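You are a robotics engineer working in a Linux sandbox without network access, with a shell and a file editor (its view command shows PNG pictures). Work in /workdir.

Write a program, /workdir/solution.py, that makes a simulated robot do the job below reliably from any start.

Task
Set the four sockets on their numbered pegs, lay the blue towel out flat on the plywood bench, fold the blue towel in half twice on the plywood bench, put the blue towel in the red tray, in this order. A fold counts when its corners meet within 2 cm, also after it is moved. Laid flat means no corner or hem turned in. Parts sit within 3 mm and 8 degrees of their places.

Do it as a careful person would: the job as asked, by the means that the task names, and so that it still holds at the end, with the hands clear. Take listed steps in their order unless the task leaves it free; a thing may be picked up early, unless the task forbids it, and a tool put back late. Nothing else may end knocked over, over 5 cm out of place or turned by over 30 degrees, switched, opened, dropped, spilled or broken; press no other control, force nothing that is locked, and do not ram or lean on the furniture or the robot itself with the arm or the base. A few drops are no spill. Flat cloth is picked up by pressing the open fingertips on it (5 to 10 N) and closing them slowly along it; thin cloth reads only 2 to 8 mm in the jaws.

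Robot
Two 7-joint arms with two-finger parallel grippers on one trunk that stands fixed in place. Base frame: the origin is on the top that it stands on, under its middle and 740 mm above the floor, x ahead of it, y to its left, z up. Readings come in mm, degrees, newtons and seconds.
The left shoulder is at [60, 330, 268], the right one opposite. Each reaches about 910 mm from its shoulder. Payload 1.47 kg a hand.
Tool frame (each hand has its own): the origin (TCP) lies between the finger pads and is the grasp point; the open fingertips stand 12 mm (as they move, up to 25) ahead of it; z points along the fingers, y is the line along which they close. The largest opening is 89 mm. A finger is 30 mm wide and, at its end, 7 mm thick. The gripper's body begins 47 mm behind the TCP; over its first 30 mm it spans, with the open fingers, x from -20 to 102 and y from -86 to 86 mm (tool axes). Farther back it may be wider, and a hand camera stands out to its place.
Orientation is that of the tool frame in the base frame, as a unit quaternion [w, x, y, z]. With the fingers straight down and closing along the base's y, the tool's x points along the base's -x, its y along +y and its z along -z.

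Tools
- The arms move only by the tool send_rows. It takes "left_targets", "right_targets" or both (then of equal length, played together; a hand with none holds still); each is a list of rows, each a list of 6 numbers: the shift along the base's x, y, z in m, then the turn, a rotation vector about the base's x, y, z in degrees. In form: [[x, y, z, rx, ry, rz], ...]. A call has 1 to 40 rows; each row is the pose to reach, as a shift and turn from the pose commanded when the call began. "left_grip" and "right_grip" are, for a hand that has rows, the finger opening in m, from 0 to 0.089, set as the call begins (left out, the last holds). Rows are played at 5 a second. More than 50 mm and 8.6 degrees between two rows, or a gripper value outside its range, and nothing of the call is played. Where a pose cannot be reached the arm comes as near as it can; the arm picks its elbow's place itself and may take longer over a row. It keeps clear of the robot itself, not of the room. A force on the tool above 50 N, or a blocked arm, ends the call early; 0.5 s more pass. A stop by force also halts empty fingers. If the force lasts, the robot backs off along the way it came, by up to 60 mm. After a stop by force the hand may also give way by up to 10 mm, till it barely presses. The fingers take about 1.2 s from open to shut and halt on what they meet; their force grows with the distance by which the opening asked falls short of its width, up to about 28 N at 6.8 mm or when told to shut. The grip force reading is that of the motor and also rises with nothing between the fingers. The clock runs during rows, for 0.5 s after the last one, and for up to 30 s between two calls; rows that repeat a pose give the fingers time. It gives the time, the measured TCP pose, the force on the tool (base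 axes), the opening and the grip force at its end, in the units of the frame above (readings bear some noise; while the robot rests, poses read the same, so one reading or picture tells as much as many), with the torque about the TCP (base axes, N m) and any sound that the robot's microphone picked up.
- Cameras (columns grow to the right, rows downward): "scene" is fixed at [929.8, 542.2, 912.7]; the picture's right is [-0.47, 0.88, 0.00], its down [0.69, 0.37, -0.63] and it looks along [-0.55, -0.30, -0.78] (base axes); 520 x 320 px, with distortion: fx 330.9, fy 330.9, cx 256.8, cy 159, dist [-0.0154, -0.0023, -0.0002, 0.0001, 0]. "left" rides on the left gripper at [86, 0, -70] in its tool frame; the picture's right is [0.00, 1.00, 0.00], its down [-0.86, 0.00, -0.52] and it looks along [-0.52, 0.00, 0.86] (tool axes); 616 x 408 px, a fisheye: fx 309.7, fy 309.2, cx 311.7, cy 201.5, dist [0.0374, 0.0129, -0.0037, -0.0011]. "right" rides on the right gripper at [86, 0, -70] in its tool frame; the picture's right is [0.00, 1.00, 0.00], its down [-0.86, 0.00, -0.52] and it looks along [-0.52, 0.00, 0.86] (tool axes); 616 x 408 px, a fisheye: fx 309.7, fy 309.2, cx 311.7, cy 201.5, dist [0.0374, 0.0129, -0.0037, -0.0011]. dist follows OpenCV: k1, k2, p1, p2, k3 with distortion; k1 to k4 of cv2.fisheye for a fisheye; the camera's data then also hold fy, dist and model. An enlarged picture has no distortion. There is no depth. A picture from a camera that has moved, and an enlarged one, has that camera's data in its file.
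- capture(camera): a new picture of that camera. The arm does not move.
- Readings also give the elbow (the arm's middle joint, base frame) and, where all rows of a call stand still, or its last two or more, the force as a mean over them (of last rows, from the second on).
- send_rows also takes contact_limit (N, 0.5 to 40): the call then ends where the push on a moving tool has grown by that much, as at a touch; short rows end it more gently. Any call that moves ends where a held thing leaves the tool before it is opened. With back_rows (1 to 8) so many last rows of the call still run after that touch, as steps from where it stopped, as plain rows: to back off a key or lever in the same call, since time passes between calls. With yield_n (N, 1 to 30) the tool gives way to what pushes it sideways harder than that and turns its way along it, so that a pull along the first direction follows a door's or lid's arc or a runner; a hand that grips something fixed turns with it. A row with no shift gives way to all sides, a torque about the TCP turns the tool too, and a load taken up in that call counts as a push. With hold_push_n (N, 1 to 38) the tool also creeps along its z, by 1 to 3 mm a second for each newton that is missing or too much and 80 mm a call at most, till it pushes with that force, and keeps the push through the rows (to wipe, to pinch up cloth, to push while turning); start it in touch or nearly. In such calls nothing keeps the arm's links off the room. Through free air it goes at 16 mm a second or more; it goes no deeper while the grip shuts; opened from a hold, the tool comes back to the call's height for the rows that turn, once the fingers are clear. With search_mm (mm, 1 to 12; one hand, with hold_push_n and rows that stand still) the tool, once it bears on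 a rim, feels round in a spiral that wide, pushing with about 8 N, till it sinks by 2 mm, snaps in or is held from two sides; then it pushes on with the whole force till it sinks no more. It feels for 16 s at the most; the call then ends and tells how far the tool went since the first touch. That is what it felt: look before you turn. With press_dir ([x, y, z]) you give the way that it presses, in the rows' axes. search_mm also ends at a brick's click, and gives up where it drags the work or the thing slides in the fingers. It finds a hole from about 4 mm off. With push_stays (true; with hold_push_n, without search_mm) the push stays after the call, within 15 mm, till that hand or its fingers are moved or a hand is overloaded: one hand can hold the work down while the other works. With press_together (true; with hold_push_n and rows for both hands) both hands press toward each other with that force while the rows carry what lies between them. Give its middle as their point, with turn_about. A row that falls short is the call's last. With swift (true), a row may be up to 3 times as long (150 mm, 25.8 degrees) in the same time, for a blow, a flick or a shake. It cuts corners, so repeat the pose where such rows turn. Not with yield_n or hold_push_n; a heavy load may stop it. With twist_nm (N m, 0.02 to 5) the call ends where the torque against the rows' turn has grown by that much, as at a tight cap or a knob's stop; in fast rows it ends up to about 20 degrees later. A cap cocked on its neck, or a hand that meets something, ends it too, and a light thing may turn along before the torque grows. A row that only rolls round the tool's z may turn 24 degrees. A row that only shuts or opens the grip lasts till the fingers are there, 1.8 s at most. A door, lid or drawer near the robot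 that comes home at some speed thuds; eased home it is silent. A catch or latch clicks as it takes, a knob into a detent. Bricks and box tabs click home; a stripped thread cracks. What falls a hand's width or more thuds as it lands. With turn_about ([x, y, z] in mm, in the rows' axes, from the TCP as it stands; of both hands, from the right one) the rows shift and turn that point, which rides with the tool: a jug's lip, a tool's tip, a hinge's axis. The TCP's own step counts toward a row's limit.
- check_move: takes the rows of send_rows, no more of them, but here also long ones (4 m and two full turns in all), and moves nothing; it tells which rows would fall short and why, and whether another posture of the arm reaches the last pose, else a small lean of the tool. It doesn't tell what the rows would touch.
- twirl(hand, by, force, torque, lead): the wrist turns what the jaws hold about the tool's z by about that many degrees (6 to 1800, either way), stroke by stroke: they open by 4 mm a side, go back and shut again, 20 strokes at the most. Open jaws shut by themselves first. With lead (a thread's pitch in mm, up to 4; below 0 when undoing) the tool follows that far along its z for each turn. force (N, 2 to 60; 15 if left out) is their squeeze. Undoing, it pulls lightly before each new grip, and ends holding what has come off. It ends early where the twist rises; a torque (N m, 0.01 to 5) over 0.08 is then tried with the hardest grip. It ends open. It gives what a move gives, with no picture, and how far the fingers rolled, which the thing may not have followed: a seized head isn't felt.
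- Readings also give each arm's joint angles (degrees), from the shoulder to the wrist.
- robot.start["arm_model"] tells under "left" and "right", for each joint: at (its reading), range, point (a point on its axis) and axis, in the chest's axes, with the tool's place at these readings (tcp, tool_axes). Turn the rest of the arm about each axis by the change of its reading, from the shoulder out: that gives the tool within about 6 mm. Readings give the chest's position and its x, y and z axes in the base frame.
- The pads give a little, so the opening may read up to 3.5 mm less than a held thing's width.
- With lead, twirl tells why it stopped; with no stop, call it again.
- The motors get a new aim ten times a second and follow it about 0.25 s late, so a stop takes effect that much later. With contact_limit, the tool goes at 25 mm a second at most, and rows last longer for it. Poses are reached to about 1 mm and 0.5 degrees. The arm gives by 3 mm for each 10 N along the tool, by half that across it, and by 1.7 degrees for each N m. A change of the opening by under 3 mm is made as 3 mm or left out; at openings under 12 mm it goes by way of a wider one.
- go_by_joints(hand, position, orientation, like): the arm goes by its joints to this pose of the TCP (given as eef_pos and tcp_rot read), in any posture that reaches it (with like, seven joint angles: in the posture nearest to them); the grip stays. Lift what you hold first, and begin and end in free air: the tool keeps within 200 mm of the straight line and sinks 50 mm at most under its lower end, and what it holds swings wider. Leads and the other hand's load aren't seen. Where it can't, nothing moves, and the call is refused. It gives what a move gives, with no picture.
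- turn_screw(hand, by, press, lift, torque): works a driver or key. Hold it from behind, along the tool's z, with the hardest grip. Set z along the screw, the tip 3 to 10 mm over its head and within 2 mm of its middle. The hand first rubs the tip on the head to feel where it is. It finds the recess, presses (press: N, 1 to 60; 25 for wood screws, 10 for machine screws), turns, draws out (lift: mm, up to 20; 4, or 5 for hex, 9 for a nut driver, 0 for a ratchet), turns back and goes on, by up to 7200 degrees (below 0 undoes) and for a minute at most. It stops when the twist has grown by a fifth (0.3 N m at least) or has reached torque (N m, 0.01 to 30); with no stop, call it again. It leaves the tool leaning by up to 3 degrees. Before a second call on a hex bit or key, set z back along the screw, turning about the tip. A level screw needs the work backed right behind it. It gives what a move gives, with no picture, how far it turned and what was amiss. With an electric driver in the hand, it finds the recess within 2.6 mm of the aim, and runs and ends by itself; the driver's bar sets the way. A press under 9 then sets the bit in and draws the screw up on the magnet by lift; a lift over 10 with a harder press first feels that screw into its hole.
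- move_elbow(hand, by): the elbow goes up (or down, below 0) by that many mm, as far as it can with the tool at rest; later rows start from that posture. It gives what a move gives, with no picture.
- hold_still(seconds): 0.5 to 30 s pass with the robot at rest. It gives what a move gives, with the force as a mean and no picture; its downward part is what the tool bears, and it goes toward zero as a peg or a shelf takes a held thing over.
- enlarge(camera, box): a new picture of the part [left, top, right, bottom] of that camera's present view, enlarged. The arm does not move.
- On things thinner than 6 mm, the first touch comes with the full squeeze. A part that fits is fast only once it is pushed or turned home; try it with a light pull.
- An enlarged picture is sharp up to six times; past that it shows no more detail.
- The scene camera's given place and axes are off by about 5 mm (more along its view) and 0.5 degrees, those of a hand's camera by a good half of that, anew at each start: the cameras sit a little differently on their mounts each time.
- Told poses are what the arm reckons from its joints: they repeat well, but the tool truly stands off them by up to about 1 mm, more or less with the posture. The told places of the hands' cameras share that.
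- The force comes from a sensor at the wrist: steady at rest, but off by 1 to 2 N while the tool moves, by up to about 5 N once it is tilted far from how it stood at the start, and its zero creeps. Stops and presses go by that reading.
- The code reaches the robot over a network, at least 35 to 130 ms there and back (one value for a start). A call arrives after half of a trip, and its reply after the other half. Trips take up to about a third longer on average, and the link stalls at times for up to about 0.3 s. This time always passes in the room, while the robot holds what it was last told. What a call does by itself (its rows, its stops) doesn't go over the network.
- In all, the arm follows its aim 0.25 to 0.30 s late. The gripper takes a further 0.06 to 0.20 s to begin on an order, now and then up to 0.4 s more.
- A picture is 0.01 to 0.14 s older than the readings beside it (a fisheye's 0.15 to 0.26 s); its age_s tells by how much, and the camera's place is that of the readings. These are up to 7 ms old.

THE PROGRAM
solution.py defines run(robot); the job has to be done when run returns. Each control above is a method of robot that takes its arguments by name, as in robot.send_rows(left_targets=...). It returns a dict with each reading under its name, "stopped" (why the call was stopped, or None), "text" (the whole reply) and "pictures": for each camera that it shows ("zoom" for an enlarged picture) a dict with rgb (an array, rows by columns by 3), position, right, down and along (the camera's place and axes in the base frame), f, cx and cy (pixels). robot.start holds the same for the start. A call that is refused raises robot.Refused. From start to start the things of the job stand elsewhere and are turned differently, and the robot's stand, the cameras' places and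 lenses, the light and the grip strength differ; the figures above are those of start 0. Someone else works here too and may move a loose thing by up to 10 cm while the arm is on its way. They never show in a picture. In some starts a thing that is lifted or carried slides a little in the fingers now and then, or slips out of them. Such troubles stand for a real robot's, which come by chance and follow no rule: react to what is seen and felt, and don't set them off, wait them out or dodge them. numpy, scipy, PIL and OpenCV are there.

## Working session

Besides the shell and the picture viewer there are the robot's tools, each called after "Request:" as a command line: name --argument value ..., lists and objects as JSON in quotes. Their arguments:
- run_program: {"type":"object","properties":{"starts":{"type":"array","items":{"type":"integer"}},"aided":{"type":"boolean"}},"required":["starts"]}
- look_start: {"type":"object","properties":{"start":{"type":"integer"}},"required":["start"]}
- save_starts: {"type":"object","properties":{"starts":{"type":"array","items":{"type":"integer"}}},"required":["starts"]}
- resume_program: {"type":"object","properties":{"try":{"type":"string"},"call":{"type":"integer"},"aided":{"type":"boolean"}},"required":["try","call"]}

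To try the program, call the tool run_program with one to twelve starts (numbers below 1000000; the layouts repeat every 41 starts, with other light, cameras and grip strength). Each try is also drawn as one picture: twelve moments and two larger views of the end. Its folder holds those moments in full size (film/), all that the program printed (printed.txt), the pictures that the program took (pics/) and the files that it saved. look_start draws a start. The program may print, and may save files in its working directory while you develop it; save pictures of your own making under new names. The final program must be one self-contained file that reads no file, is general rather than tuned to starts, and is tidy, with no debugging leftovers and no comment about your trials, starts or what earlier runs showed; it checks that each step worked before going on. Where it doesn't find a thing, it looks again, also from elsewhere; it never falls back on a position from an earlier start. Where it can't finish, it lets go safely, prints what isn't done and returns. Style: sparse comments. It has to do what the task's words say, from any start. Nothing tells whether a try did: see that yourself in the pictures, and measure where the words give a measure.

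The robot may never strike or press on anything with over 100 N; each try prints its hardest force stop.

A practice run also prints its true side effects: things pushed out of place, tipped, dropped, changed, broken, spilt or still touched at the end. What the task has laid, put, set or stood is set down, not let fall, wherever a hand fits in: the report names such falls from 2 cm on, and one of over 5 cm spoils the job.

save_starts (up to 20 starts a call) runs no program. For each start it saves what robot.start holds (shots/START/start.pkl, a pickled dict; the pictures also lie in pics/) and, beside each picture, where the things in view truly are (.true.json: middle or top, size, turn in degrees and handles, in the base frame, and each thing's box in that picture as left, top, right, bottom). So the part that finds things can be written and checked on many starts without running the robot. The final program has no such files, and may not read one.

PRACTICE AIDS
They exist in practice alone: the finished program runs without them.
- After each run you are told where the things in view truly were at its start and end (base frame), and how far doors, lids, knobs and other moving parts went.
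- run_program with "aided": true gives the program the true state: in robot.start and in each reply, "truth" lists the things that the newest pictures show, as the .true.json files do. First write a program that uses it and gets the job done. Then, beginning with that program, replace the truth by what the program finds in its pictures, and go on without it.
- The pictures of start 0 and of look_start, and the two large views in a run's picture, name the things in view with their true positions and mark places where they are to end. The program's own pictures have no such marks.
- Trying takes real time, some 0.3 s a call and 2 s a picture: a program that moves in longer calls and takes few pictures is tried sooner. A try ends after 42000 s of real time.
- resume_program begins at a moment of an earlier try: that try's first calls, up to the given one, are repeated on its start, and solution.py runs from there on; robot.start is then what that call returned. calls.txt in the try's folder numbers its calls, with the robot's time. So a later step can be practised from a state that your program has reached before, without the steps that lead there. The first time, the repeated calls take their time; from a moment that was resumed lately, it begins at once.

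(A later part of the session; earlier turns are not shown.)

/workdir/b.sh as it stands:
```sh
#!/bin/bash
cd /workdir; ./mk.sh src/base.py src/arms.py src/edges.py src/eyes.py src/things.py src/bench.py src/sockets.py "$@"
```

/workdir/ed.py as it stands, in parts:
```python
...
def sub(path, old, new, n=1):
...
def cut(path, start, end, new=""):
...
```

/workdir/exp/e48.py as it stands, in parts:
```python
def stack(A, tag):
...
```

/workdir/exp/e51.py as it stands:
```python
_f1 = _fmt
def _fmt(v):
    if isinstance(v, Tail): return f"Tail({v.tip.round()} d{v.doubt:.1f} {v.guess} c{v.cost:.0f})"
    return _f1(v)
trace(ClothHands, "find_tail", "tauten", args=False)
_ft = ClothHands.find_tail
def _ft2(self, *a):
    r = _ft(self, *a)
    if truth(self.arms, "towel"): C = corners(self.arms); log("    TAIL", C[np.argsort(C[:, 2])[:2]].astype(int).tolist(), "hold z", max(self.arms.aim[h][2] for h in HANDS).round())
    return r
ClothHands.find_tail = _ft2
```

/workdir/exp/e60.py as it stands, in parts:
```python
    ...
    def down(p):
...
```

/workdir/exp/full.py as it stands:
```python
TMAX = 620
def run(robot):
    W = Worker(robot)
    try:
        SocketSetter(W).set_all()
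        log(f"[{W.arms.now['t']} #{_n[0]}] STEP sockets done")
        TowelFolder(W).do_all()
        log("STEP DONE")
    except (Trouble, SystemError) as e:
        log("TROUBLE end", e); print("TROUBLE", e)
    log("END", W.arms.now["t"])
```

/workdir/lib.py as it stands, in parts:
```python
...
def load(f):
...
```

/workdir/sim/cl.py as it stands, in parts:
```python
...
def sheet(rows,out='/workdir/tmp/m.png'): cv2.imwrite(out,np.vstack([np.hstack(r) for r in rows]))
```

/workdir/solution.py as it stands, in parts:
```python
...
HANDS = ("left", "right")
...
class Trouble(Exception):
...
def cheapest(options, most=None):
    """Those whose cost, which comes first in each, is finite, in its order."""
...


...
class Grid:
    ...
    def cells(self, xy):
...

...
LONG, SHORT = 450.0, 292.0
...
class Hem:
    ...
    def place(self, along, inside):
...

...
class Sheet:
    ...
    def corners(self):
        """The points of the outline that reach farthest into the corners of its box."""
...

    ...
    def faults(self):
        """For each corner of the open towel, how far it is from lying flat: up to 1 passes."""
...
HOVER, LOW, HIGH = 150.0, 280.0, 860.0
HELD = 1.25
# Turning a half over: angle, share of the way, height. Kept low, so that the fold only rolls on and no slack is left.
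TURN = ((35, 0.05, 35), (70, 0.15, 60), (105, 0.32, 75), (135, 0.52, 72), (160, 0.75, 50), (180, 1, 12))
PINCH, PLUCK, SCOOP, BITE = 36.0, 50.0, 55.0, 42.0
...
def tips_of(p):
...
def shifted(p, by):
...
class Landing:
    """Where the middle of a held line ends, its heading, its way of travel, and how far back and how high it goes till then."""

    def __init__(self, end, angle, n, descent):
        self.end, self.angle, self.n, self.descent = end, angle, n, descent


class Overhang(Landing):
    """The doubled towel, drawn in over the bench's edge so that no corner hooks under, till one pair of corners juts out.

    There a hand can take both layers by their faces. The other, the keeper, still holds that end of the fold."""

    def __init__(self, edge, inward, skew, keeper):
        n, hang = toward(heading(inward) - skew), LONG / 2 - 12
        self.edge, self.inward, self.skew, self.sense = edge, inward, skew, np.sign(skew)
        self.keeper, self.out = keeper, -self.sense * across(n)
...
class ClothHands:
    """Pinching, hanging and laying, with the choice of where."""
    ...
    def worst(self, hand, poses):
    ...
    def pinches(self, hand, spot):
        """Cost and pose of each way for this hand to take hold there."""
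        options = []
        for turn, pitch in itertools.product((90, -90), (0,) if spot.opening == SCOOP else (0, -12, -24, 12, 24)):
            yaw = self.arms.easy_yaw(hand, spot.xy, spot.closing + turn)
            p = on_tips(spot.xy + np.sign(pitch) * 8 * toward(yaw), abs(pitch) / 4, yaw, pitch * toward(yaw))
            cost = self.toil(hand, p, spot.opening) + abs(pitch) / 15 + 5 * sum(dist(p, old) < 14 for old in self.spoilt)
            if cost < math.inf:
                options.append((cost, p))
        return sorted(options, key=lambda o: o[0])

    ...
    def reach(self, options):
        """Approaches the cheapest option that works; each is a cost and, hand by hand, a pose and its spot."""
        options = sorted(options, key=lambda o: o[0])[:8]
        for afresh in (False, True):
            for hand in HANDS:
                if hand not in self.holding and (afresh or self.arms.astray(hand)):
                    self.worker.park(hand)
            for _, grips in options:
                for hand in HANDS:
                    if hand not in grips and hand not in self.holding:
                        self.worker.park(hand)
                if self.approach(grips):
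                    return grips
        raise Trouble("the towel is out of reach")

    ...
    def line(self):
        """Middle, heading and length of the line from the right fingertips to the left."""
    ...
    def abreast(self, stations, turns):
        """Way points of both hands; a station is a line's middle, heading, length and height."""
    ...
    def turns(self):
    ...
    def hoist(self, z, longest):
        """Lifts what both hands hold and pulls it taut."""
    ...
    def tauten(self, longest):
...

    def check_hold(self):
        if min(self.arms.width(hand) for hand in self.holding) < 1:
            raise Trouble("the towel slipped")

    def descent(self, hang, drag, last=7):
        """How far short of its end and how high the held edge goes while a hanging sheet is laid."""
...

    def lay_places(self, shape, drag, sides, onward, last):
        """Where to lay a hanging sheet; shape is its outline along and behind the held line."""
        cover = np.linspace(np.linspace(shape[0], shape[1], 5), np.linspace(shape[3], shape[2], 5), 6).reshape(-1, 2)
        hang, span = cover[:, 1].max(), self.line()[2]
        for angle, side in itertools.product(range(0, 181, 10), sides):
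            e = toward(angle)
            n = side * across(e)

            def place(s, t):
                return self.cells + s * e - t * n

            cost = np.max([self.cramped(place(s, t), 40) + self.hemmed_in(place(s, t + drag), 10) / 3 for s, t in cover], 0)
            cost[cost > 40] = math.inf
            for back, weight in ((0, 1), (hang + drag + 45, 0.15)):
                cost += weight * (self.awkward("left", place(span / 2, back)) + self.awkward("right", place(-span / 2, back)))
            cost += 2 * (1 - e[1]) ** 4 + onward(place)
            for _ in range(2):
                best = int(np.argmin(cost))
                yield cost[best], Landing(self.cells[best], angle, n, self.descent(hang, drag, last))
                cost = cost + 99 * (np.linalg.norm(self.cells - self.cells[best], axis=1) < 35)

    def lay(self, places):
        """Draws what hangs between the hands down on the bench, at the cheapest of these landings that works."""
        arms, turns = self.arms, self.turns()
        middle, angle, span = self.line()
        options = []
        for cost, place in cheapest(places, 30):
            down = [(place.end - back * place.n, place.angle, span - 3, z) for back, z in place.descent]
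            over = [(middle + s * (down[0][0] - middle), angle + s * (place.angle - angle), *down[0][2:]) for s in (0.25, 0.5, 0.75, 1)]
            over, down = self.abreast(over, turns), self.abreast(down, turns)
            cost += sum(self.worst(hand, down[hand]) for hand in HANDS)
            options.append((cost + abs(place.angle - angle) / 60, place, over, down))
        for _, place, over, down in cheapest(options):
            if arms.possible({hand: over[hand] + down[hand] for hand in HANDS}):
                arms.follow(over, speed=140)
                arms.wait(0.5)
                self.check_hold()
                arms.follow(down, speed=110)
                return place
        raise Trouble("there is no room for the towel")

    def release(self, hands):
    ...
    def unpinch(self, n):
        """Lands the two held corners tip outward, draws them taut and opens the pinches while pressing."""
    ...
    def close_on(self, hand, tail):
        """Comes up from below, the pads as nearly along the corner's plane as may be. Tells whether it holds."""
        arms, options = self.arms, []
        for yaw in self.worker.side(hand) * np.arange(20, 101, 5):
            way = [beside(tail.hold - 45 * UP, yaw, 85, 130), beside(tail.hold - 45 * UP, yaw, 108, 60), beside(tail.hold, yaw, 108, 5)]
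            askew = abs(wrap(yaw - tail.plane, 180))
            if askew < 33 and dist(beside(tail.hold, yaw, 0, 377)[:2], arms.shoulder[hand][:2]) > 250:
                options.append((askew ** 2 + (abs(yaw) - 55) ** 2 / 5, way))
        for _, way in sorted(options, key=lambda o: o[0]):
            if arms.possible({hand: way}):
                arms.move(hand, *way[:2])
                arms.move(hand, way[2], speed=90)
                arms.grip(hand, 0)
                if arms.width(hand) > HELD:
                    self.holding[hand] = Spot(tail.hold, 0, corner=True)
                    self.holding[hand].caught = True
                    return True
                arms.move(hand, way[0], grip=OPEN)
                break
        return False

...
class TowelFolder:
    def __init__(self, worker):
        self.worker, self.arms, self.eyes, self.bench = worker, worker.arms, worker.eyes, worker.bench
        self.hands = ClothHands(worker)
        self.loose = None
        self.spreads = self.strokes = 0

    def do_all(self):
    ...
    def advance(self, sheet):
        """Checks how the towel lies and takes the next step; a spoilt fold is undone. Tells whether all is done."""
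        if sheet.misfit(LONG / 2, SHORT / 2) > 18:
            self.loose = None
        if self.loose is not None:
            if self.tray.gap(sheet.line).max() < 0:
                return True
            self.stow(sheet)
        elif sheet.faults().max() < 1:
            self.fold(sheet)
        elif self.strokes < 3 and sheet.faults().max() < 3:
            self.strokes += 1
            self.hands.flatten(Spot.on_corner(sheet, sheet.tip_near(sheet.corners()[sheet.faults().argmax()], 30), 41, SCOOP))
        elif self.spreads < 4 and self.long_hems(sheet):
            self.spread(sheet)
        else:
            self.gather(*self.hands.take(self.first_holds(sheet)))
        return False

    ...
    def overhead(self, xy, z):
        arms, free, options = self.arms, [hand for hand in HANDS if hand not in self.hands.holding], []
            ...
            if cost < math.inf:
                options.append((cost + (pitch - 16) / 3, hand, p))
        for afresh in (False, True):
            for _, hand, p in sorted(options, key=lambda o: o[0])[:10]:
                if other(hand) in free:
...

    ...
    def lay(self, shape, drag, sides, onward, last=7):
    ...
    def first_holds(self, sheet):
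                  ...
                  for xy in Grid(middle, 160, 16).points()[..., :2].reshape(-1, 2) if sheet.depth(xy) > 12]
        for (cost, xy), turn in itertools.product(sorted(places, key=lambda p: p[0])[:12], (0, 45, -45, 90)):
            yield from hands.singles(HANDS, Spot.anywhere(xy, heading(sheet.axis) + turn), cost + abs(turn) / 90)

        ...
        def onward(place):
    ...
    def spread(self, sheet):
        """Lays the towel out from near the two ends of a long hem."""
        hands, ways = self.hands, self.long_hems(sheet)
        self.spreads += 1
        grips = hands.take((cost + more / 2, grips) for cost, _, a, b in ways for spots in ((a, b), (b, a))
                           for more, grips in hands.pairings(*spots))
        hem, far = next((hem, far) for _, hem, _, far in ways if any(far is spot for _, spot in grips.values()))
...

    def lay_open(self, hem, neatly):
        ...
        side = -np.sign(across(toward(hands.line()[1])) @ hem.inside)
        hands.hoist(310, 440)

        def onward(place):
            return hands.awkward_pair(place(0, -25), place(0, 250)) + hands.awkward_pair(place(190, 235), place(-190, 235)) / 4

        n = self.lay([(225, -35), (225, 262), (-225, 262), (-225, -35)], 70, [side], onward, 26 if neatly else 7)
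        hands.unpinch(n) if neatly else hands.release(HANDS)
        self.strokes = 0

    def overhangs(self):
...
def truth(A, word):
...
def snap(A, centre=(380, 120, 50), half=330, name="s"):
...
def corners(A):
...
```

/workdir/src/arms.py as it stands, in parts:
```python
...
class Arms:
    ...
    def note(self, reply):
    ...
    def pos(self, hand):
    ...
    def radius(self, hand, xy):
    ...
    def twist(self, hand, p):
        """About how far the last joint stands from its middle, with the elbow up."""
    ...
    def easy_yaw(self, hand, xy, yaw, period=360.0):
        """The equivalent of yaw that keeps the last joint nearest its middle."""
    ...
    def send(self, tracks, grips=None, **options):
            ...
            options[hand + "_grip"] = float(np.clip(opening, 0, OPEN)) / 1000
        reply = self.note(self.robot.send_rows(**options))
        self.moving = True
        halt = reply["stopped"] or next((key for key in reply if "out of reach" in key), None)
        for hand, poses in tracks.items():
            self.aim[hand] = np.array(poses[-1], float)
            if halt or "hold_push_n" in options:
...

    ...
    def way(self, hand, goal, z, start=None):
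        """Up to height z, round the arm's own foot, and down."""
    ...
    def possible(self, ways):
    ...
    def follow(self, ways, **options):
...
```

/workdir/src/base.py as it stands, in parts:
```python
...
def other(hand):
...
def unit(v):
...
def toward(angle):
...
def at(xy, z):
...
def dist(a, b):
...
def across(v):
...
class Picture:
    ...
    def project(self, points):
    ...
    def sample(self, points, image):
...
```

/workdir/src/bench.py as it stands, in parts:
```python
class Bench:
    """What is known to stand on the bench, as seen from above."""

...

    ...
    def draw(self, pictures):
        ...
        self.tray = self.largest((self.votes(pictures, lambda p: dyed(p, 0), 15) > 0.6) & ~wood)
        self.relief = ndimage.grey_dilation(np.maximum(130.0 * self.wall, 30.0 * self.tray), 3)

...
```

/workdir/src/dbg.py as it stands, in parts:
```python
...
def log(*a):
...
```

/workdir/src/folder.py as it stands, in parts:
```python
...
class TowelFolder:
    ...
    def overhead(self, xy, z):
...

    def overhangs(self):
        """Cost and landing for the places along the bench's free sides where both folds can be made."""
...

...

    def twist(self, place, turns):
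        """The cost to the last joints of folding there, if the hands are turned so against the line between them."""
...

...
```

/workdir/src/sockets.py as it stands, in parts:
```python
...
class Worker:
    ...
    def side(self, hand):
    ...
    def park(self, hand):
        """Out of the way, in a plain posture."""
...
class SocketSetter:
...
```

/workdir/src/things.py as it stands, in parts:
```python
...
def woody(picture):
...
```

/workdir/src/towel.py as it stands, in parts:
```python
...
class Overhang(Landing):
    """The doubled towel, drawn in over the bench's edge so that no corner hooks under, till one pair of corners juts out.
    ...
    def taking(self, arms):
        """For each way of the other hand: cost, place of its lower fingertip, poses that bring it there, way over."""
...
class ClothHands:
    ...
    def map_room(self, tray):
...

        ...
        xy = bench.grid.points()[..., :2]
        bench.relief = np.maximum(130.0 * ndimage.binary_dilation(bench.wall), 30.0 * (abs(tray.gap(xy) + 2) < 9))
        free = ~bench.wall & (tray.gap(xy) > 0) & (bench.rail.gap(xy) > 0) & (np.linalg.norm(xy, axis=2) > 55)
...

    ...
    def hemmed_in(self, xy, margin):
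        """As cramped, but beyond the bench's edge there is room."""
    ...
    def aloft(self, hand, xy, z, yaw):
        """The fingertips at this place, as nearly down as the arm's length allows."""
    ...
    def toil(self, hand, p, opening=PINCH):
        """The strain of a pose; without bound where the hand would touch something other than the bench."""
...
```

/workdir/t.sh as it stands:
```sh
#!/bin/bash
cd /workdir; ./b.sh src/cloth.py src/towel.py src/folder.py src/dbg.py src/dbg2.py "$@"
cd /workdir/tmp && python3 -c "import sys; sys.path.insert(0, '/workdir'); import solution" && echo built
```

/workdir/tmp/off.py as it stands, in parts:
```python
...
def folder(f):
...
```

View /workdir/tmp/m.png

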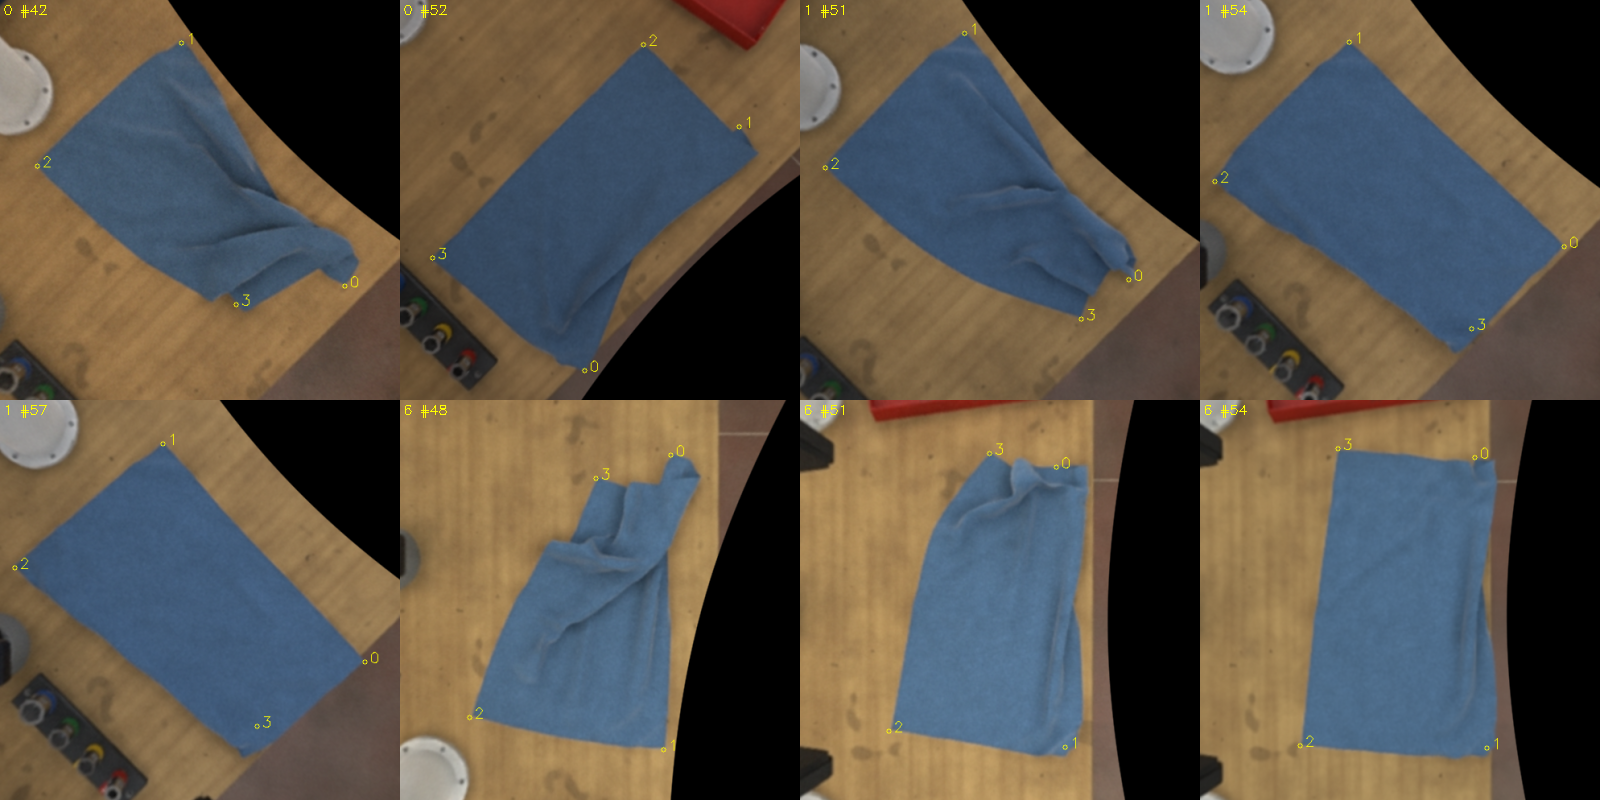

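```bash
cd /workdir && cat > tmp/tw.py <<'E'
import glob,re,sys
for d in sorted(sum((glob.glob(f'/workdir/runs/{a}*') for a in sys.argv[1:]),[])):
    L=open(d+'/log.txt').read().split('\n'); st=None
    for i,l in enumerate(L):
        if 'STEP take_peak' in l: st={'i':i}
        elif st is not None:
            if 'STEP catch' in l or 'TROUBLE' in l: st=None
            elif '] take ' in l: st['taker']=l.split('{')[1][:1]
            elif '] tauten' in l: st['span']=l.split('->')[1]
            elif 'HANG T' in l: st['hang']=l.split('HANG T')[1].split('01,')[0]
            elif '] lay ' in l: st['lay']=l.split('->')[1]
            elif 'LOOK' in l: print(d[14:], l.split('area ')[1][:4], l.split('faults')[-1], *list(st.values())[1:]); st=None
E
python3 tmp/tw.py 090; ls runs/090_start0/pics | tail -30 | tr '\n' ' '; grep -n "moment" -r runs/103_start7/printed.txt | head -2
```

```text
090_start0 69.7  [5.  8.1 8.1 2.1] l  398.75  [[312, -151, 344], [459, 241, 287], [411, 255, 74], [320, -70, 173]] 0.16 346.0   ([420. 200.], 130, [0.8 0.6])
090_start0 79.4  [4.3 1.  3.7 4.4] r  411.43  [[438, 10, 301], [318, 409, 335], [313, 398, 125], [393, -24, 82]] 0.15 335.0   ([460.   0.], 50, [ 0.8 -0.6])
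090_start1 72.3  [ 2.7 14.  14.1  1. ] l  404.31  [[315, -150, 337], [469, 255, 290], [418, 258, 78], [308, -106, 171]] 0.17 348.0   ([420. 200.], 130, [0.8 0.6])
090_start12 94.8  [0.9 0.9 1.  1.7] r  405.14  [[448, 15, 76], [331, 444, 96], [318, 454, 328], [519, 80, 287]] 0.19 345.0   ([440.   0.], 50, [ 0.8 -0.6])
090_start17 93.9  [2.4 0.7 0.4 2.5] r  402.23  [[411, -67, 294], [257, 324, 330], [270, 338, 112], [4  ([420. -40.], 80, [ 1.  -0.2])
090_start2 97.0  [1.3 0.6 0.4 1.4] r  395.37  [[337, 282, 338], [520, -96, 283], [528, -131, 69], [327, 269, 93]] 0.19 347.0   ([ 520. -100.], 100, [1.  0.2])
090_start26 97.8  [0.5 0.6 0.6 0.5] l  407.65  [[274, -53, 320], [453, 349, 291], [384, 389, 73], [276, -37, 115]] 0.2 351.0   ([440. 220.], 130, [0.8 0.6])
090_start26 98.1  [0.6 0.6 0.6 0.4] l  413.65  [[275, -38, 344], [473, 352, 288], [419, 403, 66], [270, -5, 57]] 0.13 346.0   ([440. 220.], 130, [0.8 0.6])
090_start3 94.6  [2.7 1.  0.4 2.8] r  391.92  [[297, 387, 336], [453, -7, 300], [442, -59, 78], [285, 355, 91]] 0.21 344.0   ([440. -20.], 50, [ 0.8 -0.6])
090_start38 96.3  [1.4 0.6 0.8 1.5] r  401.82  [[386, 351, 331], [426, -75, 283], [371, -123, 82], [395, 326, 75]] 0.18 342.0   ([540. -80.], 80, [ 1.  -0.2])
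090_start6 65.6  [11.3  3.4  1.1 11.5] r  412.84  [[254, 220, 337], [433, -171, 287], [366, -191, 67], [254, 132, 160]] 0.17 342.0   ([400. -40.], 80, [ 1.  -0.2])
090_start7 94.8  [0.9 2.1 2.1 1.7] l  400.65  [[248, -156, 332], [482, 195, 288], [443, 264, 75], [263, -147, 95]] 0.19 347.0   ([420. 200.], 130, [0.8 0.6])
309_right.json 309_right.png 312_right.json 312_right.png 333_right.json 333_right.png 338_right.json 338_right.png 357_zoom.json 357_zoom.png 373_left.json 373_left.png 378_left.json 378_left.png 379_right.json 379_right.png 394_zoom.json 394_zoom.png 407_left.json 407_left.png 410_left.json 410_left.png 413_left.json 413_left.png 431_left.json 431_left.png 435_left.json 435_left.png 448_zoom.json 448_zoom.png 
```

```bash
cd /workdir && python3 tools.py tmp/m.png 4 400 $(for s in 0 1 6 12 17 26 7 38; do ls runs/090_start$s/pics/*zoom.png | awk -F/ '{n=$NF+0; if(n>200) print}' | while read f; do python3 -c "
import json,sys
j=json.load(open('$f'.replace('.png','.json')))
if j['position'][2]>600: print('$f')"; done | head -1; done)
```

```text
Exception ignored on flushing sys.stdout:
BrokenPipeError: [Errno 32] Broken pipe
Exception ignored on flushing sys.stdout:
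BrokenPipeError: [Errno 32] Broken pipe
Exception ignored on flushing sys.stdout:
BrokenPipeError: [Errno 32] Broken pipe
Exception ignored on flushing sys.stdout:
BrokenPipeError: [Errno 32] Broken pipe
Exception ignored on flushing sys.stdout:
BrokenPipeError: [Errno 32] Broken pipe
Exception ignored on flushing sys.stdout:
BrokenPipeError: [Errno 32] Broken pipe
Exception ignored on flushing sys.stdout:
BrokenPipeError: [Errno 32] Broken pipe
Exception ignored on flushing sys.stdout:
BrokenPipeError: [Errno 32] Broken pipe
Exception ignored on flushing sys.stdout:
BrokenPipeError: [Errno 32] Broken pipe
Exception ignored on flushing sys.stdout:
BrokenPipeError: [Errno 32] Broken pipe
Exception ignored on flushing sys.stdout:
BrokenPipeError: [Errno 32] Broken pipe
Exception ignored on flushing sys.stdout:
BrokenPipeError: [Errno 32] Broken pipe
Exception ignored on flushing sys.stdout:
BrokenPipeError: [Errno 32] Broken pipe
Exception ignored on flushing sys.stdout:
BrokenPipeError: [Errno 32] Broken pipe
Exception ignored on flushing sys.stdout:
BrokenPipeError: [Errno 32] Broken pipe
Exception ignored on flushing sys.stdout:
BrokenPipeError: [Errno 32] Broken pipe
Exception ignored on flushing sys.stdout:
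BrokenPipeError: [Errno 32] Broken pipe
Exception ignored on flushing sys.stdout:
BrokenPipeError: [Errno 32] Broken pipe
Exception ignored on flushing sys.stdout:
BrokenPipeError: [Errno 32] Broken pipe
Exception ignored on flushing sys.stdout:
BrokenPipeError: [Errno 32] Broken pipe
```

View /workdir/tmp/m.png

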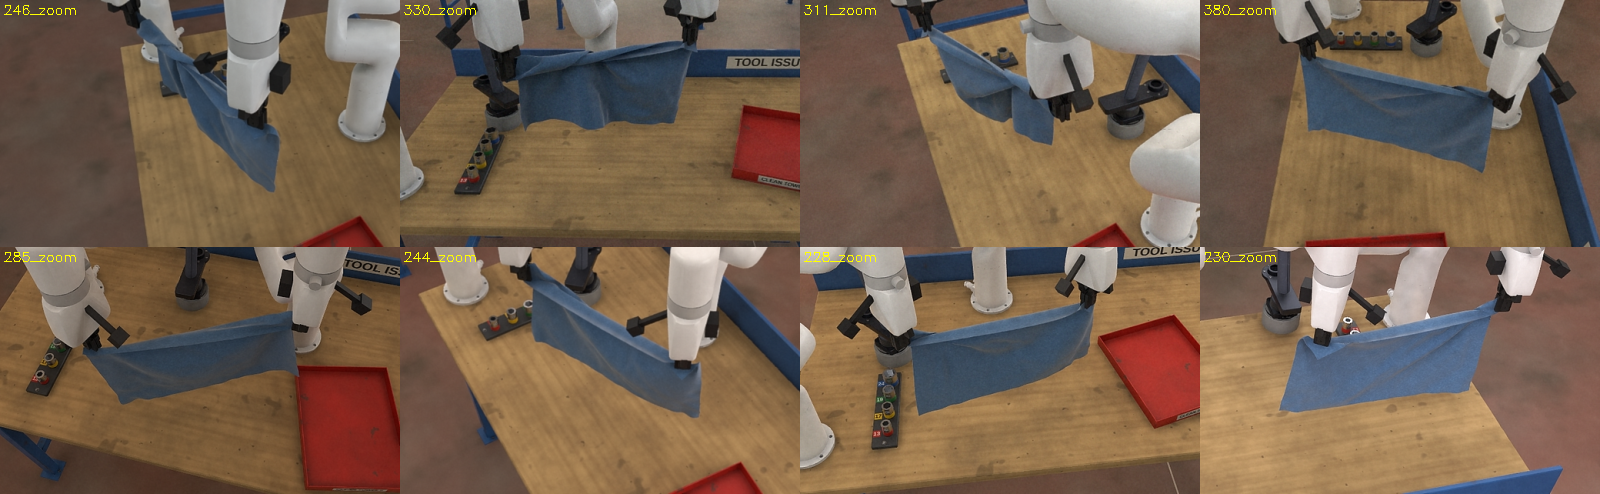

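```bash
cd /workdir && sed -n 1,175p src/sockets.py
```

```text
TRAVEL = 170.0
GRIP_Z = 36.0
PITCHES = (0, -12, -24, -34, 14)
# Where a hand stands (x, y, z, yaw) to see the bench; the right hand's is the mirror image.
VIEWS = ((330, 520, 400, -90), (480, 220, 360, 0), (330, 260, 400, 90))
MORE_VIEWS = ((420, 200, 260, -70), (300, 150, 230, 0), (520, 330, 300, 50), (240, 570, 260, 90))


def skimming(pitch):
    """The height at which pitched fingers just clear the bench."""
    return 3 + 24 * math.cos(math.radians(pitch)) + 15 * abs(math.sin(math.radians(pitch)))


class Worker:
    def __init__(self, robot):
        self.arms = Arms(robot)
        self.eyes = Eyes(self.arms)
        self.bench = Bench()

    def side(self, hand):
        return 1 if hand == "left" else -1

    def park(self, hand):
        """Out of the way, in a plain posture."""
        arms, side = self.arms, self.side(hand)
        rest = pose((200, 620 * side), 300, 60 * side)
        if dist(arms.aim[hand], rest) > 5 and not arms.astray(hand):
            arms.withdraw(hand, 110)
            arms.attempt({hand: arms.way(hand, rest, TRAVEL)})
        if dist(arms.aim[hand], rest) > 5 or arms.astray(hand):
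            arms.unwind(hand, rest, [-64, -32, 0, 134, 0, 78, 0])
        if dist(arms.aim[hand], rest) > 5:
            arms.unwind(hand, pose(arms.shoulder[hand][:2] + [330, 0], 320, 0), [0, -10, 0, 120, 0, 60, 0])
            arms.attempt({hand: arms.way(hand, rest, TRAVEL)})

    def survey(self, views):
        arms, shots = self.arms, {h: [] for h in HANDS}
        for x, y, z, yaw in views:
            ways = {}
            for hand in HANDS:
                xy = (x, y * self.side(hand))
                goal = pose(xy, z, yaw * self.side(hand), 12 * arms.outward(hand, xy))
                ways[hand] = [arms.here(hand, z=max(arms.aim[hand][2], 230)), goal]
            arms.attempt(ways, grips={h: OPEN for h in HANDS})
            for hand in HANDS:
                shots[hand].append(self.eyes.take(hand))
        for hand in HANDS:
            if hand not in self.eyes.error:
                self.eyes.learn(hand, shots[hand])
        return [self.eyes.develop(hand, shot) for hand in HANDS for shot in shots[hand]]


class SocketSetter:
    def __init__(self, worker):
        self.worker, self.arms, self.eyes, self.bench = worker, worker.arms, worker.eyes, worker.bench
        self.seated = set()
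        self.busy = None
        self.spoilt, self.blind, self.missing = [], [], []

    def set_all(self):
        bench = self.bench
        pictures = self.worker.survey(VIEWS)
        bench.rail = Rail.spot(pictures)
        if bench.rail is None:
            pictures += self.worker.survey(MORE_VIEWS)
            bench.rail = Rail.spot(pictures)
        if bench.rail is None:
            raise Trouble("the pegs were not found")
        bench.draw(pictures)
        self.pictures = pictures
        for k in range(4):
            for xy in bench.candidates(pictures, k)[:1]:
                bench.sockets[k] = Socket(k, at(xy, 0))
        self.measure_rail()
        order = sorted(range(4), key=lambda k: -dist(bench.sockets[k].foot[:2], bench.rail.middle) if k in bench.sockets else 0)
        for k in 12 * order:
            if k not in self.seated and self.missing.count(k) < 2:
                try:
                    self.step(k)
                except Trouble:
                    if self.busy:
                        self.worker.park(self.busy)
                    self.busy = None
        if len(self.seated) < 4:
            raise Trouble("not on its peg: socket " + ", ".join(str(SIZES[k]) for k in range(4) if k not in self.seated))

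    def step(self, k):
        """Finds the socket and brings it one move nearer to its peg."""
        socket = self.locate(k)
        if socket is None:
            self.missing.append(k)
            return
        self.bench.sockets[k] = socket
        if self.sits(socket):
            self.seated.add(k)
            return
        by_tilt = (self.onto_peg, self.passing_on), (self.standing_up, self.rolling_out), (self.laying_down, self.passing_on)
        for moves in by_tilt[round(socket.tilt / 90)]:
            plan = self.choose(socket, moves(socket))
            if plan:
                self.transfer(socket, *plan, to_peg=moves == self.onto_peg)
                return
        raise Trouble("no way to take the socket")

    def sits(self, socket):
        return (dist(socket.foot[:2], self.bench.rail.peg(socket.k)) < 3.5 and socket.tilt < 5
                and abs(socket.foot[2] - RAIL_TOP) < 2.5)

    def use(self, hand):
        self.worker.park(other(hand))
        if self.arms.astray(hand):
            self.worker.park(hand)
        self.busy = hand

    def switching(self, hand):
        return 0.8 if self.busy == other(hand) else 0.0

    def look_from(self, xy, z, then=None, opening=OPEN):
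        """Brings a hand over xy, best one that also reaches the next place."""
        arms, options = self.arms, []
        for hand in HANDS:
            onward = 0 if then is None else min(
                [9.0] + [arms.strain(hand, pitched(then, 48, arms.azimuth(hand, then), p)) for p in PITCHES])
            own = []
            for turn, pitch, back in itertools.product(range(-120, 121, 30), PITCHES[:4], (0, 40)):
                yaw = arms.azimuth(hand, xy) + turn
                p = pitched(xy + back * toward(yaw), z, yaw, pitch)
                cost = min(arms.strain(hand, pitched(xy, GRIP_Z, yaw, pitch)), 20) + arms.strain(hand, p) / 4
                if cost < math.inf:
                    cost += onward + self.switching(hand) + self.crowding(p, opening) + back / 20
                    cost += 4 * self.bench.lookup(self.bench.cloth, xy + np.outer([20, 30, 40], toward(yaw))).mean()
                    cost += 8 * sum(dist(xy, old) < 30 and abs(wrap(yaw - was)) < 50 for old, was in self.blind)
                    own.append((cost + abs(yaw - arms.aim[hand][3]) / 400, hand, p))
            options += sorted(own, key=lambda o: o[0])[:6]
        options = sorted((o for o in options if o[0] < math.inf), key=lambda o: o[0])
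        for _ in range(2 if options else 0):
            for _, hand, p in options:
                self.use(hand)
                way = arms.way(hand, p, self.hop(hand, p))
                if arms.possible({hand: way}) and not arms.attempt({hand: way}, grips={hand: opening}):
                    return hand
            self.worker.park(hand)
        return None

    def measure_rail(self):
        bench = self.bench
        for k in (1.5, 0.5, 2.5):
            hand = self.look_from(bench.rail.peg(k), 190)
            if hand:
                picture = self.eyes.zoom(hand, at(bench.rail.middle, RAIL_TOP), 115)
                guess = Rail.spot([picture]) or bench.rail
                rail, matched = guess.refined(picture, range(4), (5, 3, 1.5, 0.8), (9, 9, 5, 1))
                if matched >= 4:
                    bench.rail = rail
                    return

    def locate(self, k):
        bench = self.bench
        last = bench.sockets[k].middle[:2] if k in bench.sockets else None

        def places():
            if last is not None:
                yield last
                hand = self.look_from(last, 280)
                if hand:
                    yield from bench.candidates([self.eyes.look(hand)], k)[:2]
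            for views in (VIEWS[1:], MORE_VIEWS):
                self.busy = None
                yield from bench.candidates(self.worker.survey(views), k)[:3]

        for xy in places():
            for _ in range(3):
                hand = self.look_from(xy, 115, bench.rail.peg(k), 2 * RADII[k] + 14)
                if not hand:
                    break
```

```bash
cd /workdir && python3 - <<'E'
from ed import *
sub("src/arms.py", """        reply = self.note(self.robot.send_rows(**options))
""", """        try:
            reply = self.note(self.robot.send_rows(**options))
        except self.robot.Refused as refusal:
            raise Trouble("a move was refused") from refusal
""")
# untwist
sub(T, "    def check_hold(self):", '''    def swivel(self, hand, turn):
        """Turns this hand against the held line, with some slack. Gives the taut length after that."""
        arms, (middle, angle, span), turns = self.arms, self.line(), self.turns()
        slack = [(middle, angle, span - 30, tips_of(arms.aim[hand])[2])]
        before, after = self.abreast(slack, turns), self.abreast(slack, {**turns, hand: turn})
        ways = {h: before[h] + after[h] for h in HANDS}
        if arms.twist(hand, after[hand][0]) > 150 or not arms.possible(ways):
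            return 0
        arms.follow(ways)
        return self.tauten(LONG)

    def untwist(self, hand, sense):
        """A corner that was caught in the air may be wound half a turn. Unwound, it lets the hem reach farther."""
        first = 180 * round(self.turns()[hand] / 180)
        best = max((first + sense * turn for turn in SWEEP), key=lambda turn: self.swivel(hand, turn))
        if not self.swivel(hand, best + 20 * sense):
            self.swivel(hand, best - 20 * sense)

    def check_hold(self):''')
sub(T, "HELD = 1.25\n", "HELD = 1.25\nSWEEP = (0, 180)\n")
sub(F, """        hands.hoist(310, 440)
""", """        hands.hoist(310, 440)
        for hand, spot in hands.holding.items():
            if spot.caught:
                hands.untwist(hand, side * self.worker.side(hand))
""")
# alternate hems, tolerance
sub(F, """        self.loose = None
        self.spreads = self.strokes = 0
""", """        self.loose, self.led = None, np.zeros(2)
        self.lays = self.spreads = self.strokes = 0
""")
sub(F, "elif sheet.faults().max() < 1:", "elif sheet.faults().max() < np.clip(0.8 + self.lays / 10, 1, 1.5):")
sub(F, """        n = self.lay([(225, -35), (225, 262), (-225, 262), (-225, -35)], 70, [side], onward, 26 if neatly else 7)
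        hands.unpinch(n) if neatly else hands.release(HANDS)
        self.strokes = 0
""", """        self.led = self.lay([(225, -35), (225, 262), (-225, 262), (-225, -35)], 70, [side], onward, 26 if neatly else 7)
        self.lays, self.strokes = self.lays + 1, 0
        if neatly:
            hands.unpinch(self.led)
        else:
            hands.release(HANDS)
""")
sub(F, '''        """Lays the towel out from near the two ends of a long hem."""''', '''        """Lays the towel out from near the two ends of a long hem, best not the one that led last time."""''')
sub(F, "(cost + more / 2, grips) for cost, _, a, b in ways for spots in ((a, b), (b, a))\n                           for more,", "(cost + more / 2 - 7 * hem.inside @ self.led, grips) for cost, hem, a, b in ways\n                           for spots in ((a, b), (b, a)) for more,")
# lay variants
sub(T, "def lay_places(self, shape, drag, sides, onward, last):", "def lay_places(self, shape, full_drag, sides, onward, last):")
sub(T, "for angle, side in itertools.product(range(0, 181, 10), sides):", "for angle, side, drag in itertools.product(range(0, 181, 10), sides, (full_drag, 5)):")
sub(T, "cost += 2 * (1 - e[1]) ** 4 + onward(place)", "cost += 2 * (1 - e[1]) ** 4 + onward(place) + (full_drag - drag) / 20")
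sub(T, "Landing(self.cells[best], angle, n, self.descent(hang, drag, last))", "Landing(self.cells[best], angle, n, self.descent(hang, drag, last), 35)")
cut(T, '''    """Where the middle of a held line ends''', "class Overhang", '''    """Where the middle of a held line ends, its heading and its way of travel.

    The descent tells how far back and how high it goes till then; beyond is the room that the hands need after it."""

    def __init__(self, end, angle, n, descent, beyond=0):
        self.end, self.angle, self.n, self.descent, self.beyond = end, angle, n, descent, beyond


''')
sub(T, "for cost, place in cheapest(places, 30):", "for cost, place in cheapest(places, 50):")
sub(T, "cost += sum(self.worst(hand, down[hand]) for hand in HANDS)", "cost += sum(self.worst(hand, way + [shifted(way[-1], place.beyond * place.n)]) for hand, way in down.items())")
sub(T, "if arms.possible({hand: over[hand] + down[hand] for hand in HANDS}):", "if arms.possible({hand: [*over[hand], shifted(way[0], -20 * place.n), *way] for hand, way in down.items()}):")
sub(T, "        options = sorted(options, key=lambda o: o[0])[:8]\n", "        options = cheapest(options, 8)\n")
sub(T, """            if cost < math.inf:
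                options.append((cost, p))
        return sorted(options, key=lambda o: o[0])""", """            options.append((cost, p))
        return cheapest(options)""")
sub(T, "for _, way in sorted(options, key=lambda o: o[0]):", "for _, way in cheapest(options):")
sub(F, """            if cost < math.inf:
                options.append((cost + (pitch - 16) / 3, hand, p))""", """            options.append((cost + (pitch - 16) / 3, hand, p))""")
sub(F, "sorted(options, key=lambda o: o[0])[:10]", "cheapest(options, 10)")
sub(F, "sorted(places, key=lambda p: p[0])[:12]", "cheapest(places, 12)")
E
cat > src/main.py <<'E'
def run(robot):
    worker = Worker(robot)
    steps = [("setting the sockets on their pegs", SocketSetter(worker).set_all),
             ("laying out, folding and stowing the towel", TowelFolder(worker).do_all)]
    try:
        while steps:
            steps[0][1]()
            del steps[0]
    except Trouble as trouble:
        print(f"Not done: {'; '.join(name for name, _ in steps)} ({trouble}).")
    for hand in HANDS:
        with contextlib.suppress(Trouble):
            worker.park(hand)
E
cat > exp/e65.py <<'E'
SWEEP = (-60, 0, 60, 120, 180, 230)
_sw = ClothHands.swivel
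def _sw2(self, hand, turn):
    r = _sw(self, hand, turn); A = self.arms
    if r:
        snap(A, (*self.line()[0], 180), 260) if round(turn) % 180 == 0 else A.note(A.robot.capture(camera="scene"))
        if truth(A, "towel"):
            C = corners(A); i = np.argmin(np.linalg.norm(C - A.pos(hand), axis=1))
            log("   SWIVEL", hand, round(turn), "span", round(r), "low z", C[3 - i, 2], C[(i + 2) % 4, 2], "M", A.now[hand + "_moment"])
    else: log("   SWIVEL", hand, round(turn), "no")
    return r
ClothHands.swivel = _sw2
E
sed -i 's/^TMAX = 620/TMAX = 720/' exp/full.py; sed -n 255,395p src/sockets.py | grep -n "sorted\|raise\|suppress"; ./t.sh exp/e30.py exp/e51.py exp/e63.py exp/e65.py exp/full.py; cd tmp; python3 off.py | grep -A1 "^[0-9]" | cut -c1-100; python3 -m pyflakes ../solution.py 2>&1 | head
```

```text
20:        return [raised(p, z - p[2]) for p, z in zip(path[::3], heights)] + [raised(end, over)]
41:        for _, hand, grasp, width, spare, end in sorted(options, key=lambda o: o[0]):
47:                way = arms.way(hand, grasp, self.hop(hand, grasp)) + [raised(grasp, z) for z in (6, 12, 20)]
63:        arms.move(hand, *arms.way(hand, raised(grasp, 30), self.hop(hand, grasp)), grip=width + spare)
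92:        self.arms.attempt({hand: [raised(end, -4)]}, contact_limit=3)
133:            arms.move(hand, raised(home, 36), raised(home, 18), speed=80)
134:            arms.attempt({hand: [raised(home, -4)]}, contact_limit=12)
141:        raise Trouble("the socket does not go on")
built
600_865_784.pkl [195. 534.] 120 2.8
   9.1 right -33 [542.  -6.] [286.   2.] [(np.float64(8.9), array([113., -49., -32.])), (np.float64(
--
635_-657_1002.pkl [ 207. -668.] 4 0.2
   20.4 right -25 [491. 435.] [447. 183.] [(np.float64(3.3), array([195.,  25., -53.])), (np.float64
--
929_542_912.pkl [542. 452.] 84 4.9
   5.4 left 20 [549. -80.] [328.  49.] [(np.float64(3.5), array([-145.,  -25.,   53.])), (np.float64
--
931_-589_1111.pkl [601. 401.] 79 4.3
   5.4 left 20 [550. -78.] [329.  50.] [(np.float64(3.5), array([-145.,  -25.,   53.])), (np.float64
--
940_718_770.pkl [616. 395.] 55 3.0
   5.4 left 20 [550. -78.] [329.  50.] [(np.float64(3.5), array([-145.,  -25.,   53.])), (np.float64
--
972_-472_673.pkl [627. 455.] 82 3.1
   5.4 left 20 [552. -77.] [330.  52.] [(np.float64(3.5), array([-145.,  -25.,   53.])), (np.float64
--
982_377_781.pkl [255. 543.] 117 2.5
   9.1 right -33 [542.  -4.] [286.   4.] [(np.float64(8.8), array([113., -49., -32.])), (np.float64(
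python3.13: No module named pyflakes
```

```bash
cd /workdir && python3 - <<'E'
from ed import *
cut(F, "    def overhangs(", "    def twist(", '''    def overhangs(self, ends, inward, step):
        """Cost and landing for the places along this side of the bench where both folds can be made."""
        arms, hands, edges = self.arms, self.hands, np.linspace(*ends, int(dist(*ends) / step))
        for edge, skew, keeper in itertools.product(edges, (20, -20, 25, -25, 33, -33, 45, -45), HANDS):
            place, hand = Overhang(edge, inward, skew, keeper), other(keeper)
            if abs(place.angle - 90) > 115 or arms.radius(hand, place.near) > 720:
                continue
            hems = np.linspace(place.near, place.far, 7)
            cost = hands.hemmed_in(np.linspace(hems - 90 * place.n, hems + LONG / 2 * place.n, 7), 45).max()
            if cost < 18:
                cost += abs(skew) / 10 + (max(0, abs(place.angle - 90) - 60) / 20) ** 2
                for h, xy in zip((keeper, keeper, hand), place.holds + place.holds[1:]):
                    cost += hands.toil(h, hands.aloft(h, xy, 8, arms.easy_yaw(h, xy, place.angle, 180)))
                if cost < math.inf:
                    yield cost + min((more + hands.worst(hand, [under[1], over[2], over[-1]])
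                                      for more, _, under, over in place.taking(arms)), default=math.inf), place

    def find_edge(self, place):
        """How much farther in the bench's edge lies than was thought."""
        picture = self.overhead(place.edge + 70 * place.inward, 300)
        line = at(place.edge, 0) + np.outer(np.arange(-120, 121, 4), at(across(place.inward), 0))
        points = line + np.arange(-30, 31)[:, None, None] * at(place.inward, 0)
        wood = picture.sample(points, woody(picture).astype(np.float32)).mean(1)
        return (ndimage.gaussian_filter1d(wood, 2, order=1).argmax() - 30) * place.inward

    def plan_folds(self):
        corners = self.bench.corners
        sides = [(ends, unit(corners.mean(0) - ends.mean(0))) for ends in np.stack([corners, np.roll(corners, -1, 0)], 1)]
        for step in (30, 8):
            for _, place in cheapest((option for side in sides for option in self.overhangs(*side, step)), 1):
                ends = place.edge + self.find_edge(place) + np.outer((-60, 60), across(place.inward))
                self.fold_places = cheapest(self.overhangs(ends, place.inward, 8), 50)
            if self.fold_places:
                return
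        raise Trouble("there is no room to fold the towel")

''')
sub(F, "        self.loose, self.led = None, np.zeros(2)\n", "        self.fold_places, self.loose, self.led = [], None, np.zeros(2)\n")
E
./t.sh exp/e30.py exp/e51.py exp/e63.py exp/e65.py exp/full.py; cd tmp; python3 - <<'E'
from off import *
for f in sorted(glob.glob('/workdir/tmp/state*'))[:4]:
  for sh in (0,5,12):
    F=folder(f); F.find_edge=lambda p: sh*p.inward; t=time.time(); F.plan_folds(); c,p=F.fold_places[0]; print(f[19:],len(F.fold_places),round(time.time()-t,1),round(c,1),p.keeper,p.skew,p.near.round(),p.end.round())
E
```

```text
built
600_865_784.pkl 50 2.2 10.3 right -45 [554.  55.] [302.  10.]
600_865_784.pkl 50 2.4 10.2 right -33 [546.   4.] [291.  12.]
600_865_784.pkl 50 2.2 10.0 right -33 [540.  -5.] [284.   3.]
635_-657_1002.pkl 1 0.4 30.9 right -25 [466. 445.] [422. 193.]
635_-657_1002.pkl 1 0.4 30.9 right -25 [466. 440.] [422. 188.]
635_-657_1002.pkl 1 0.4 31.5 right -25 [466. 433.] [422. 181.]
929_542_912.pkl 50 3.5 6.6 left 20 [593. -50.] [372.  79.]
929_542_912.pkl 50 3.5 6.6 left 20 [589. -46.] [368.  82.]
929_542_912.pkl 50 3.1 6.6 left 20 [590. -35.] [369.  93.]
931_-589_1111.pkl 50 2.7 6.6 left 20 [594. -49.] [373.  80.]
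931_-589_1111.pkl 50 2.7 6.6 left 20 [590. -45.] [369.  83.]
931_-589_1111.pkl 50 2.7 6.6 left 20 [592. -34.] [370.  94.]
```

```bash
cd /workdir/tmp; python3 - <<'E'
from off import *
ims=[]
for s in (7,38):
    S=pickle.load(open(f'/workdir/shots/{s}/start.pkl','rb')); P=Picture(S['pictures']['scene']); im=cv2.resize(P.rgb[...,::-1],None,fx=3,fy=3,interpolation=cv2.INTER_CUBIC)
    c,yaw=((300,-250),-90) if s==38 else ((318,247),45); e=toward(yaw)
    for z,col in ((0,(0,0,255)),(50,(0,255,0)),(100,(0,255,255)),(130,(255,255,255))):
        for u in range(-640,641,40):
            uv=P.project(at(np.array(c)+u*e+345*across(e),z))*3+1; cv2.circle(im,tuple(int(k) for k in uv),2,col,-1)
    ims.append(im[100:460] if s==7 else im[600:])
cv2.imwrite('m.png',np.vstack(ims))
E
```

```text
(no output)
```

View /workdir/tmp/m.png

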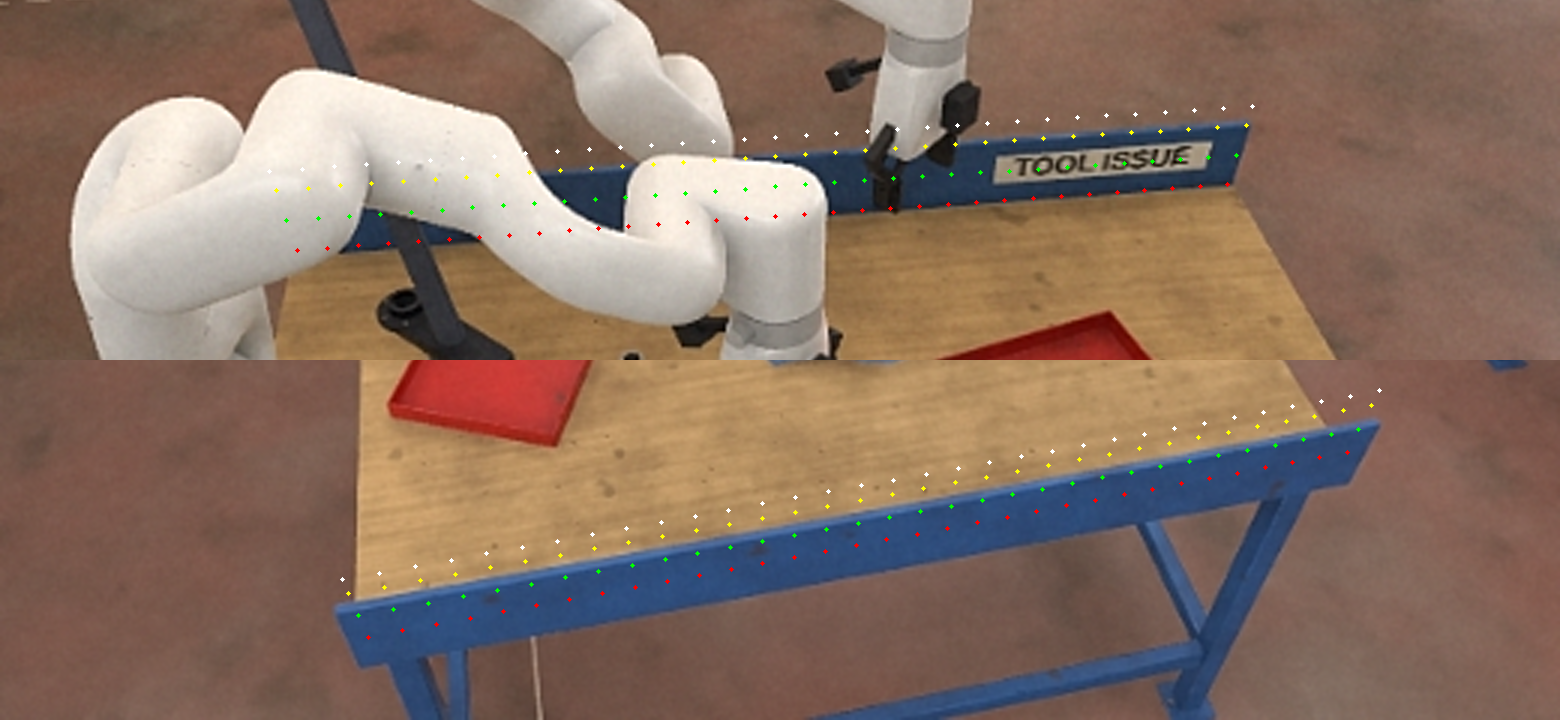

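```bash
cd /workdir && python3 - <<'E'
from ed import *
sub("src/bench.py", "class Bench:\n", "WALL_TOP, RIM_TOP = 100.0, 30.0\n\n\nclass Bench:\n")
sub("src/bench.py", "130.0 * self.wall, 30.0 * self.tray", "WALL_TOP * self.wall, RIM_TOP * self.tray")
sub(T, "130.0 * ndimage.binary_dilation(bench.wall), 30.0 *", "WALL_TOP * ndimage.binary_dilation(bench.wall), RIM_TOP *")
E
./t.sh exp/e30.py exp/e51.py exp/e63.py exp/e65.py exp/full.py; cd tmp; python3 - <<'E'
from off import *
for f in sorted(glob.glob('/workdir/tmp/state*'))[1:2]:
  for sh in (0,5,12):
    F=folder(f); F.find_edge=lambda p: sh*p.inward; t=time.time(); F.plan_folds(); c,p=F.fold_places[0]; print(f[19:],len(F.fold_places),round(time.time()-t,1),round(c,1),p.keeper,p.skew,p.near.round(),p.end.round())
E
```

```text
built
635_-657_1002.pkl 10 0.3 16.1 right -25 [503. 445.] [459. 193.]
635_-657_1002.pkl 9 0.3 16.6 right -25 [503. 440.] [459. 188.]
635_-657_1002.pkl 7 0.3 17.2 right -25 [512. 433.] [468. 181.]
```

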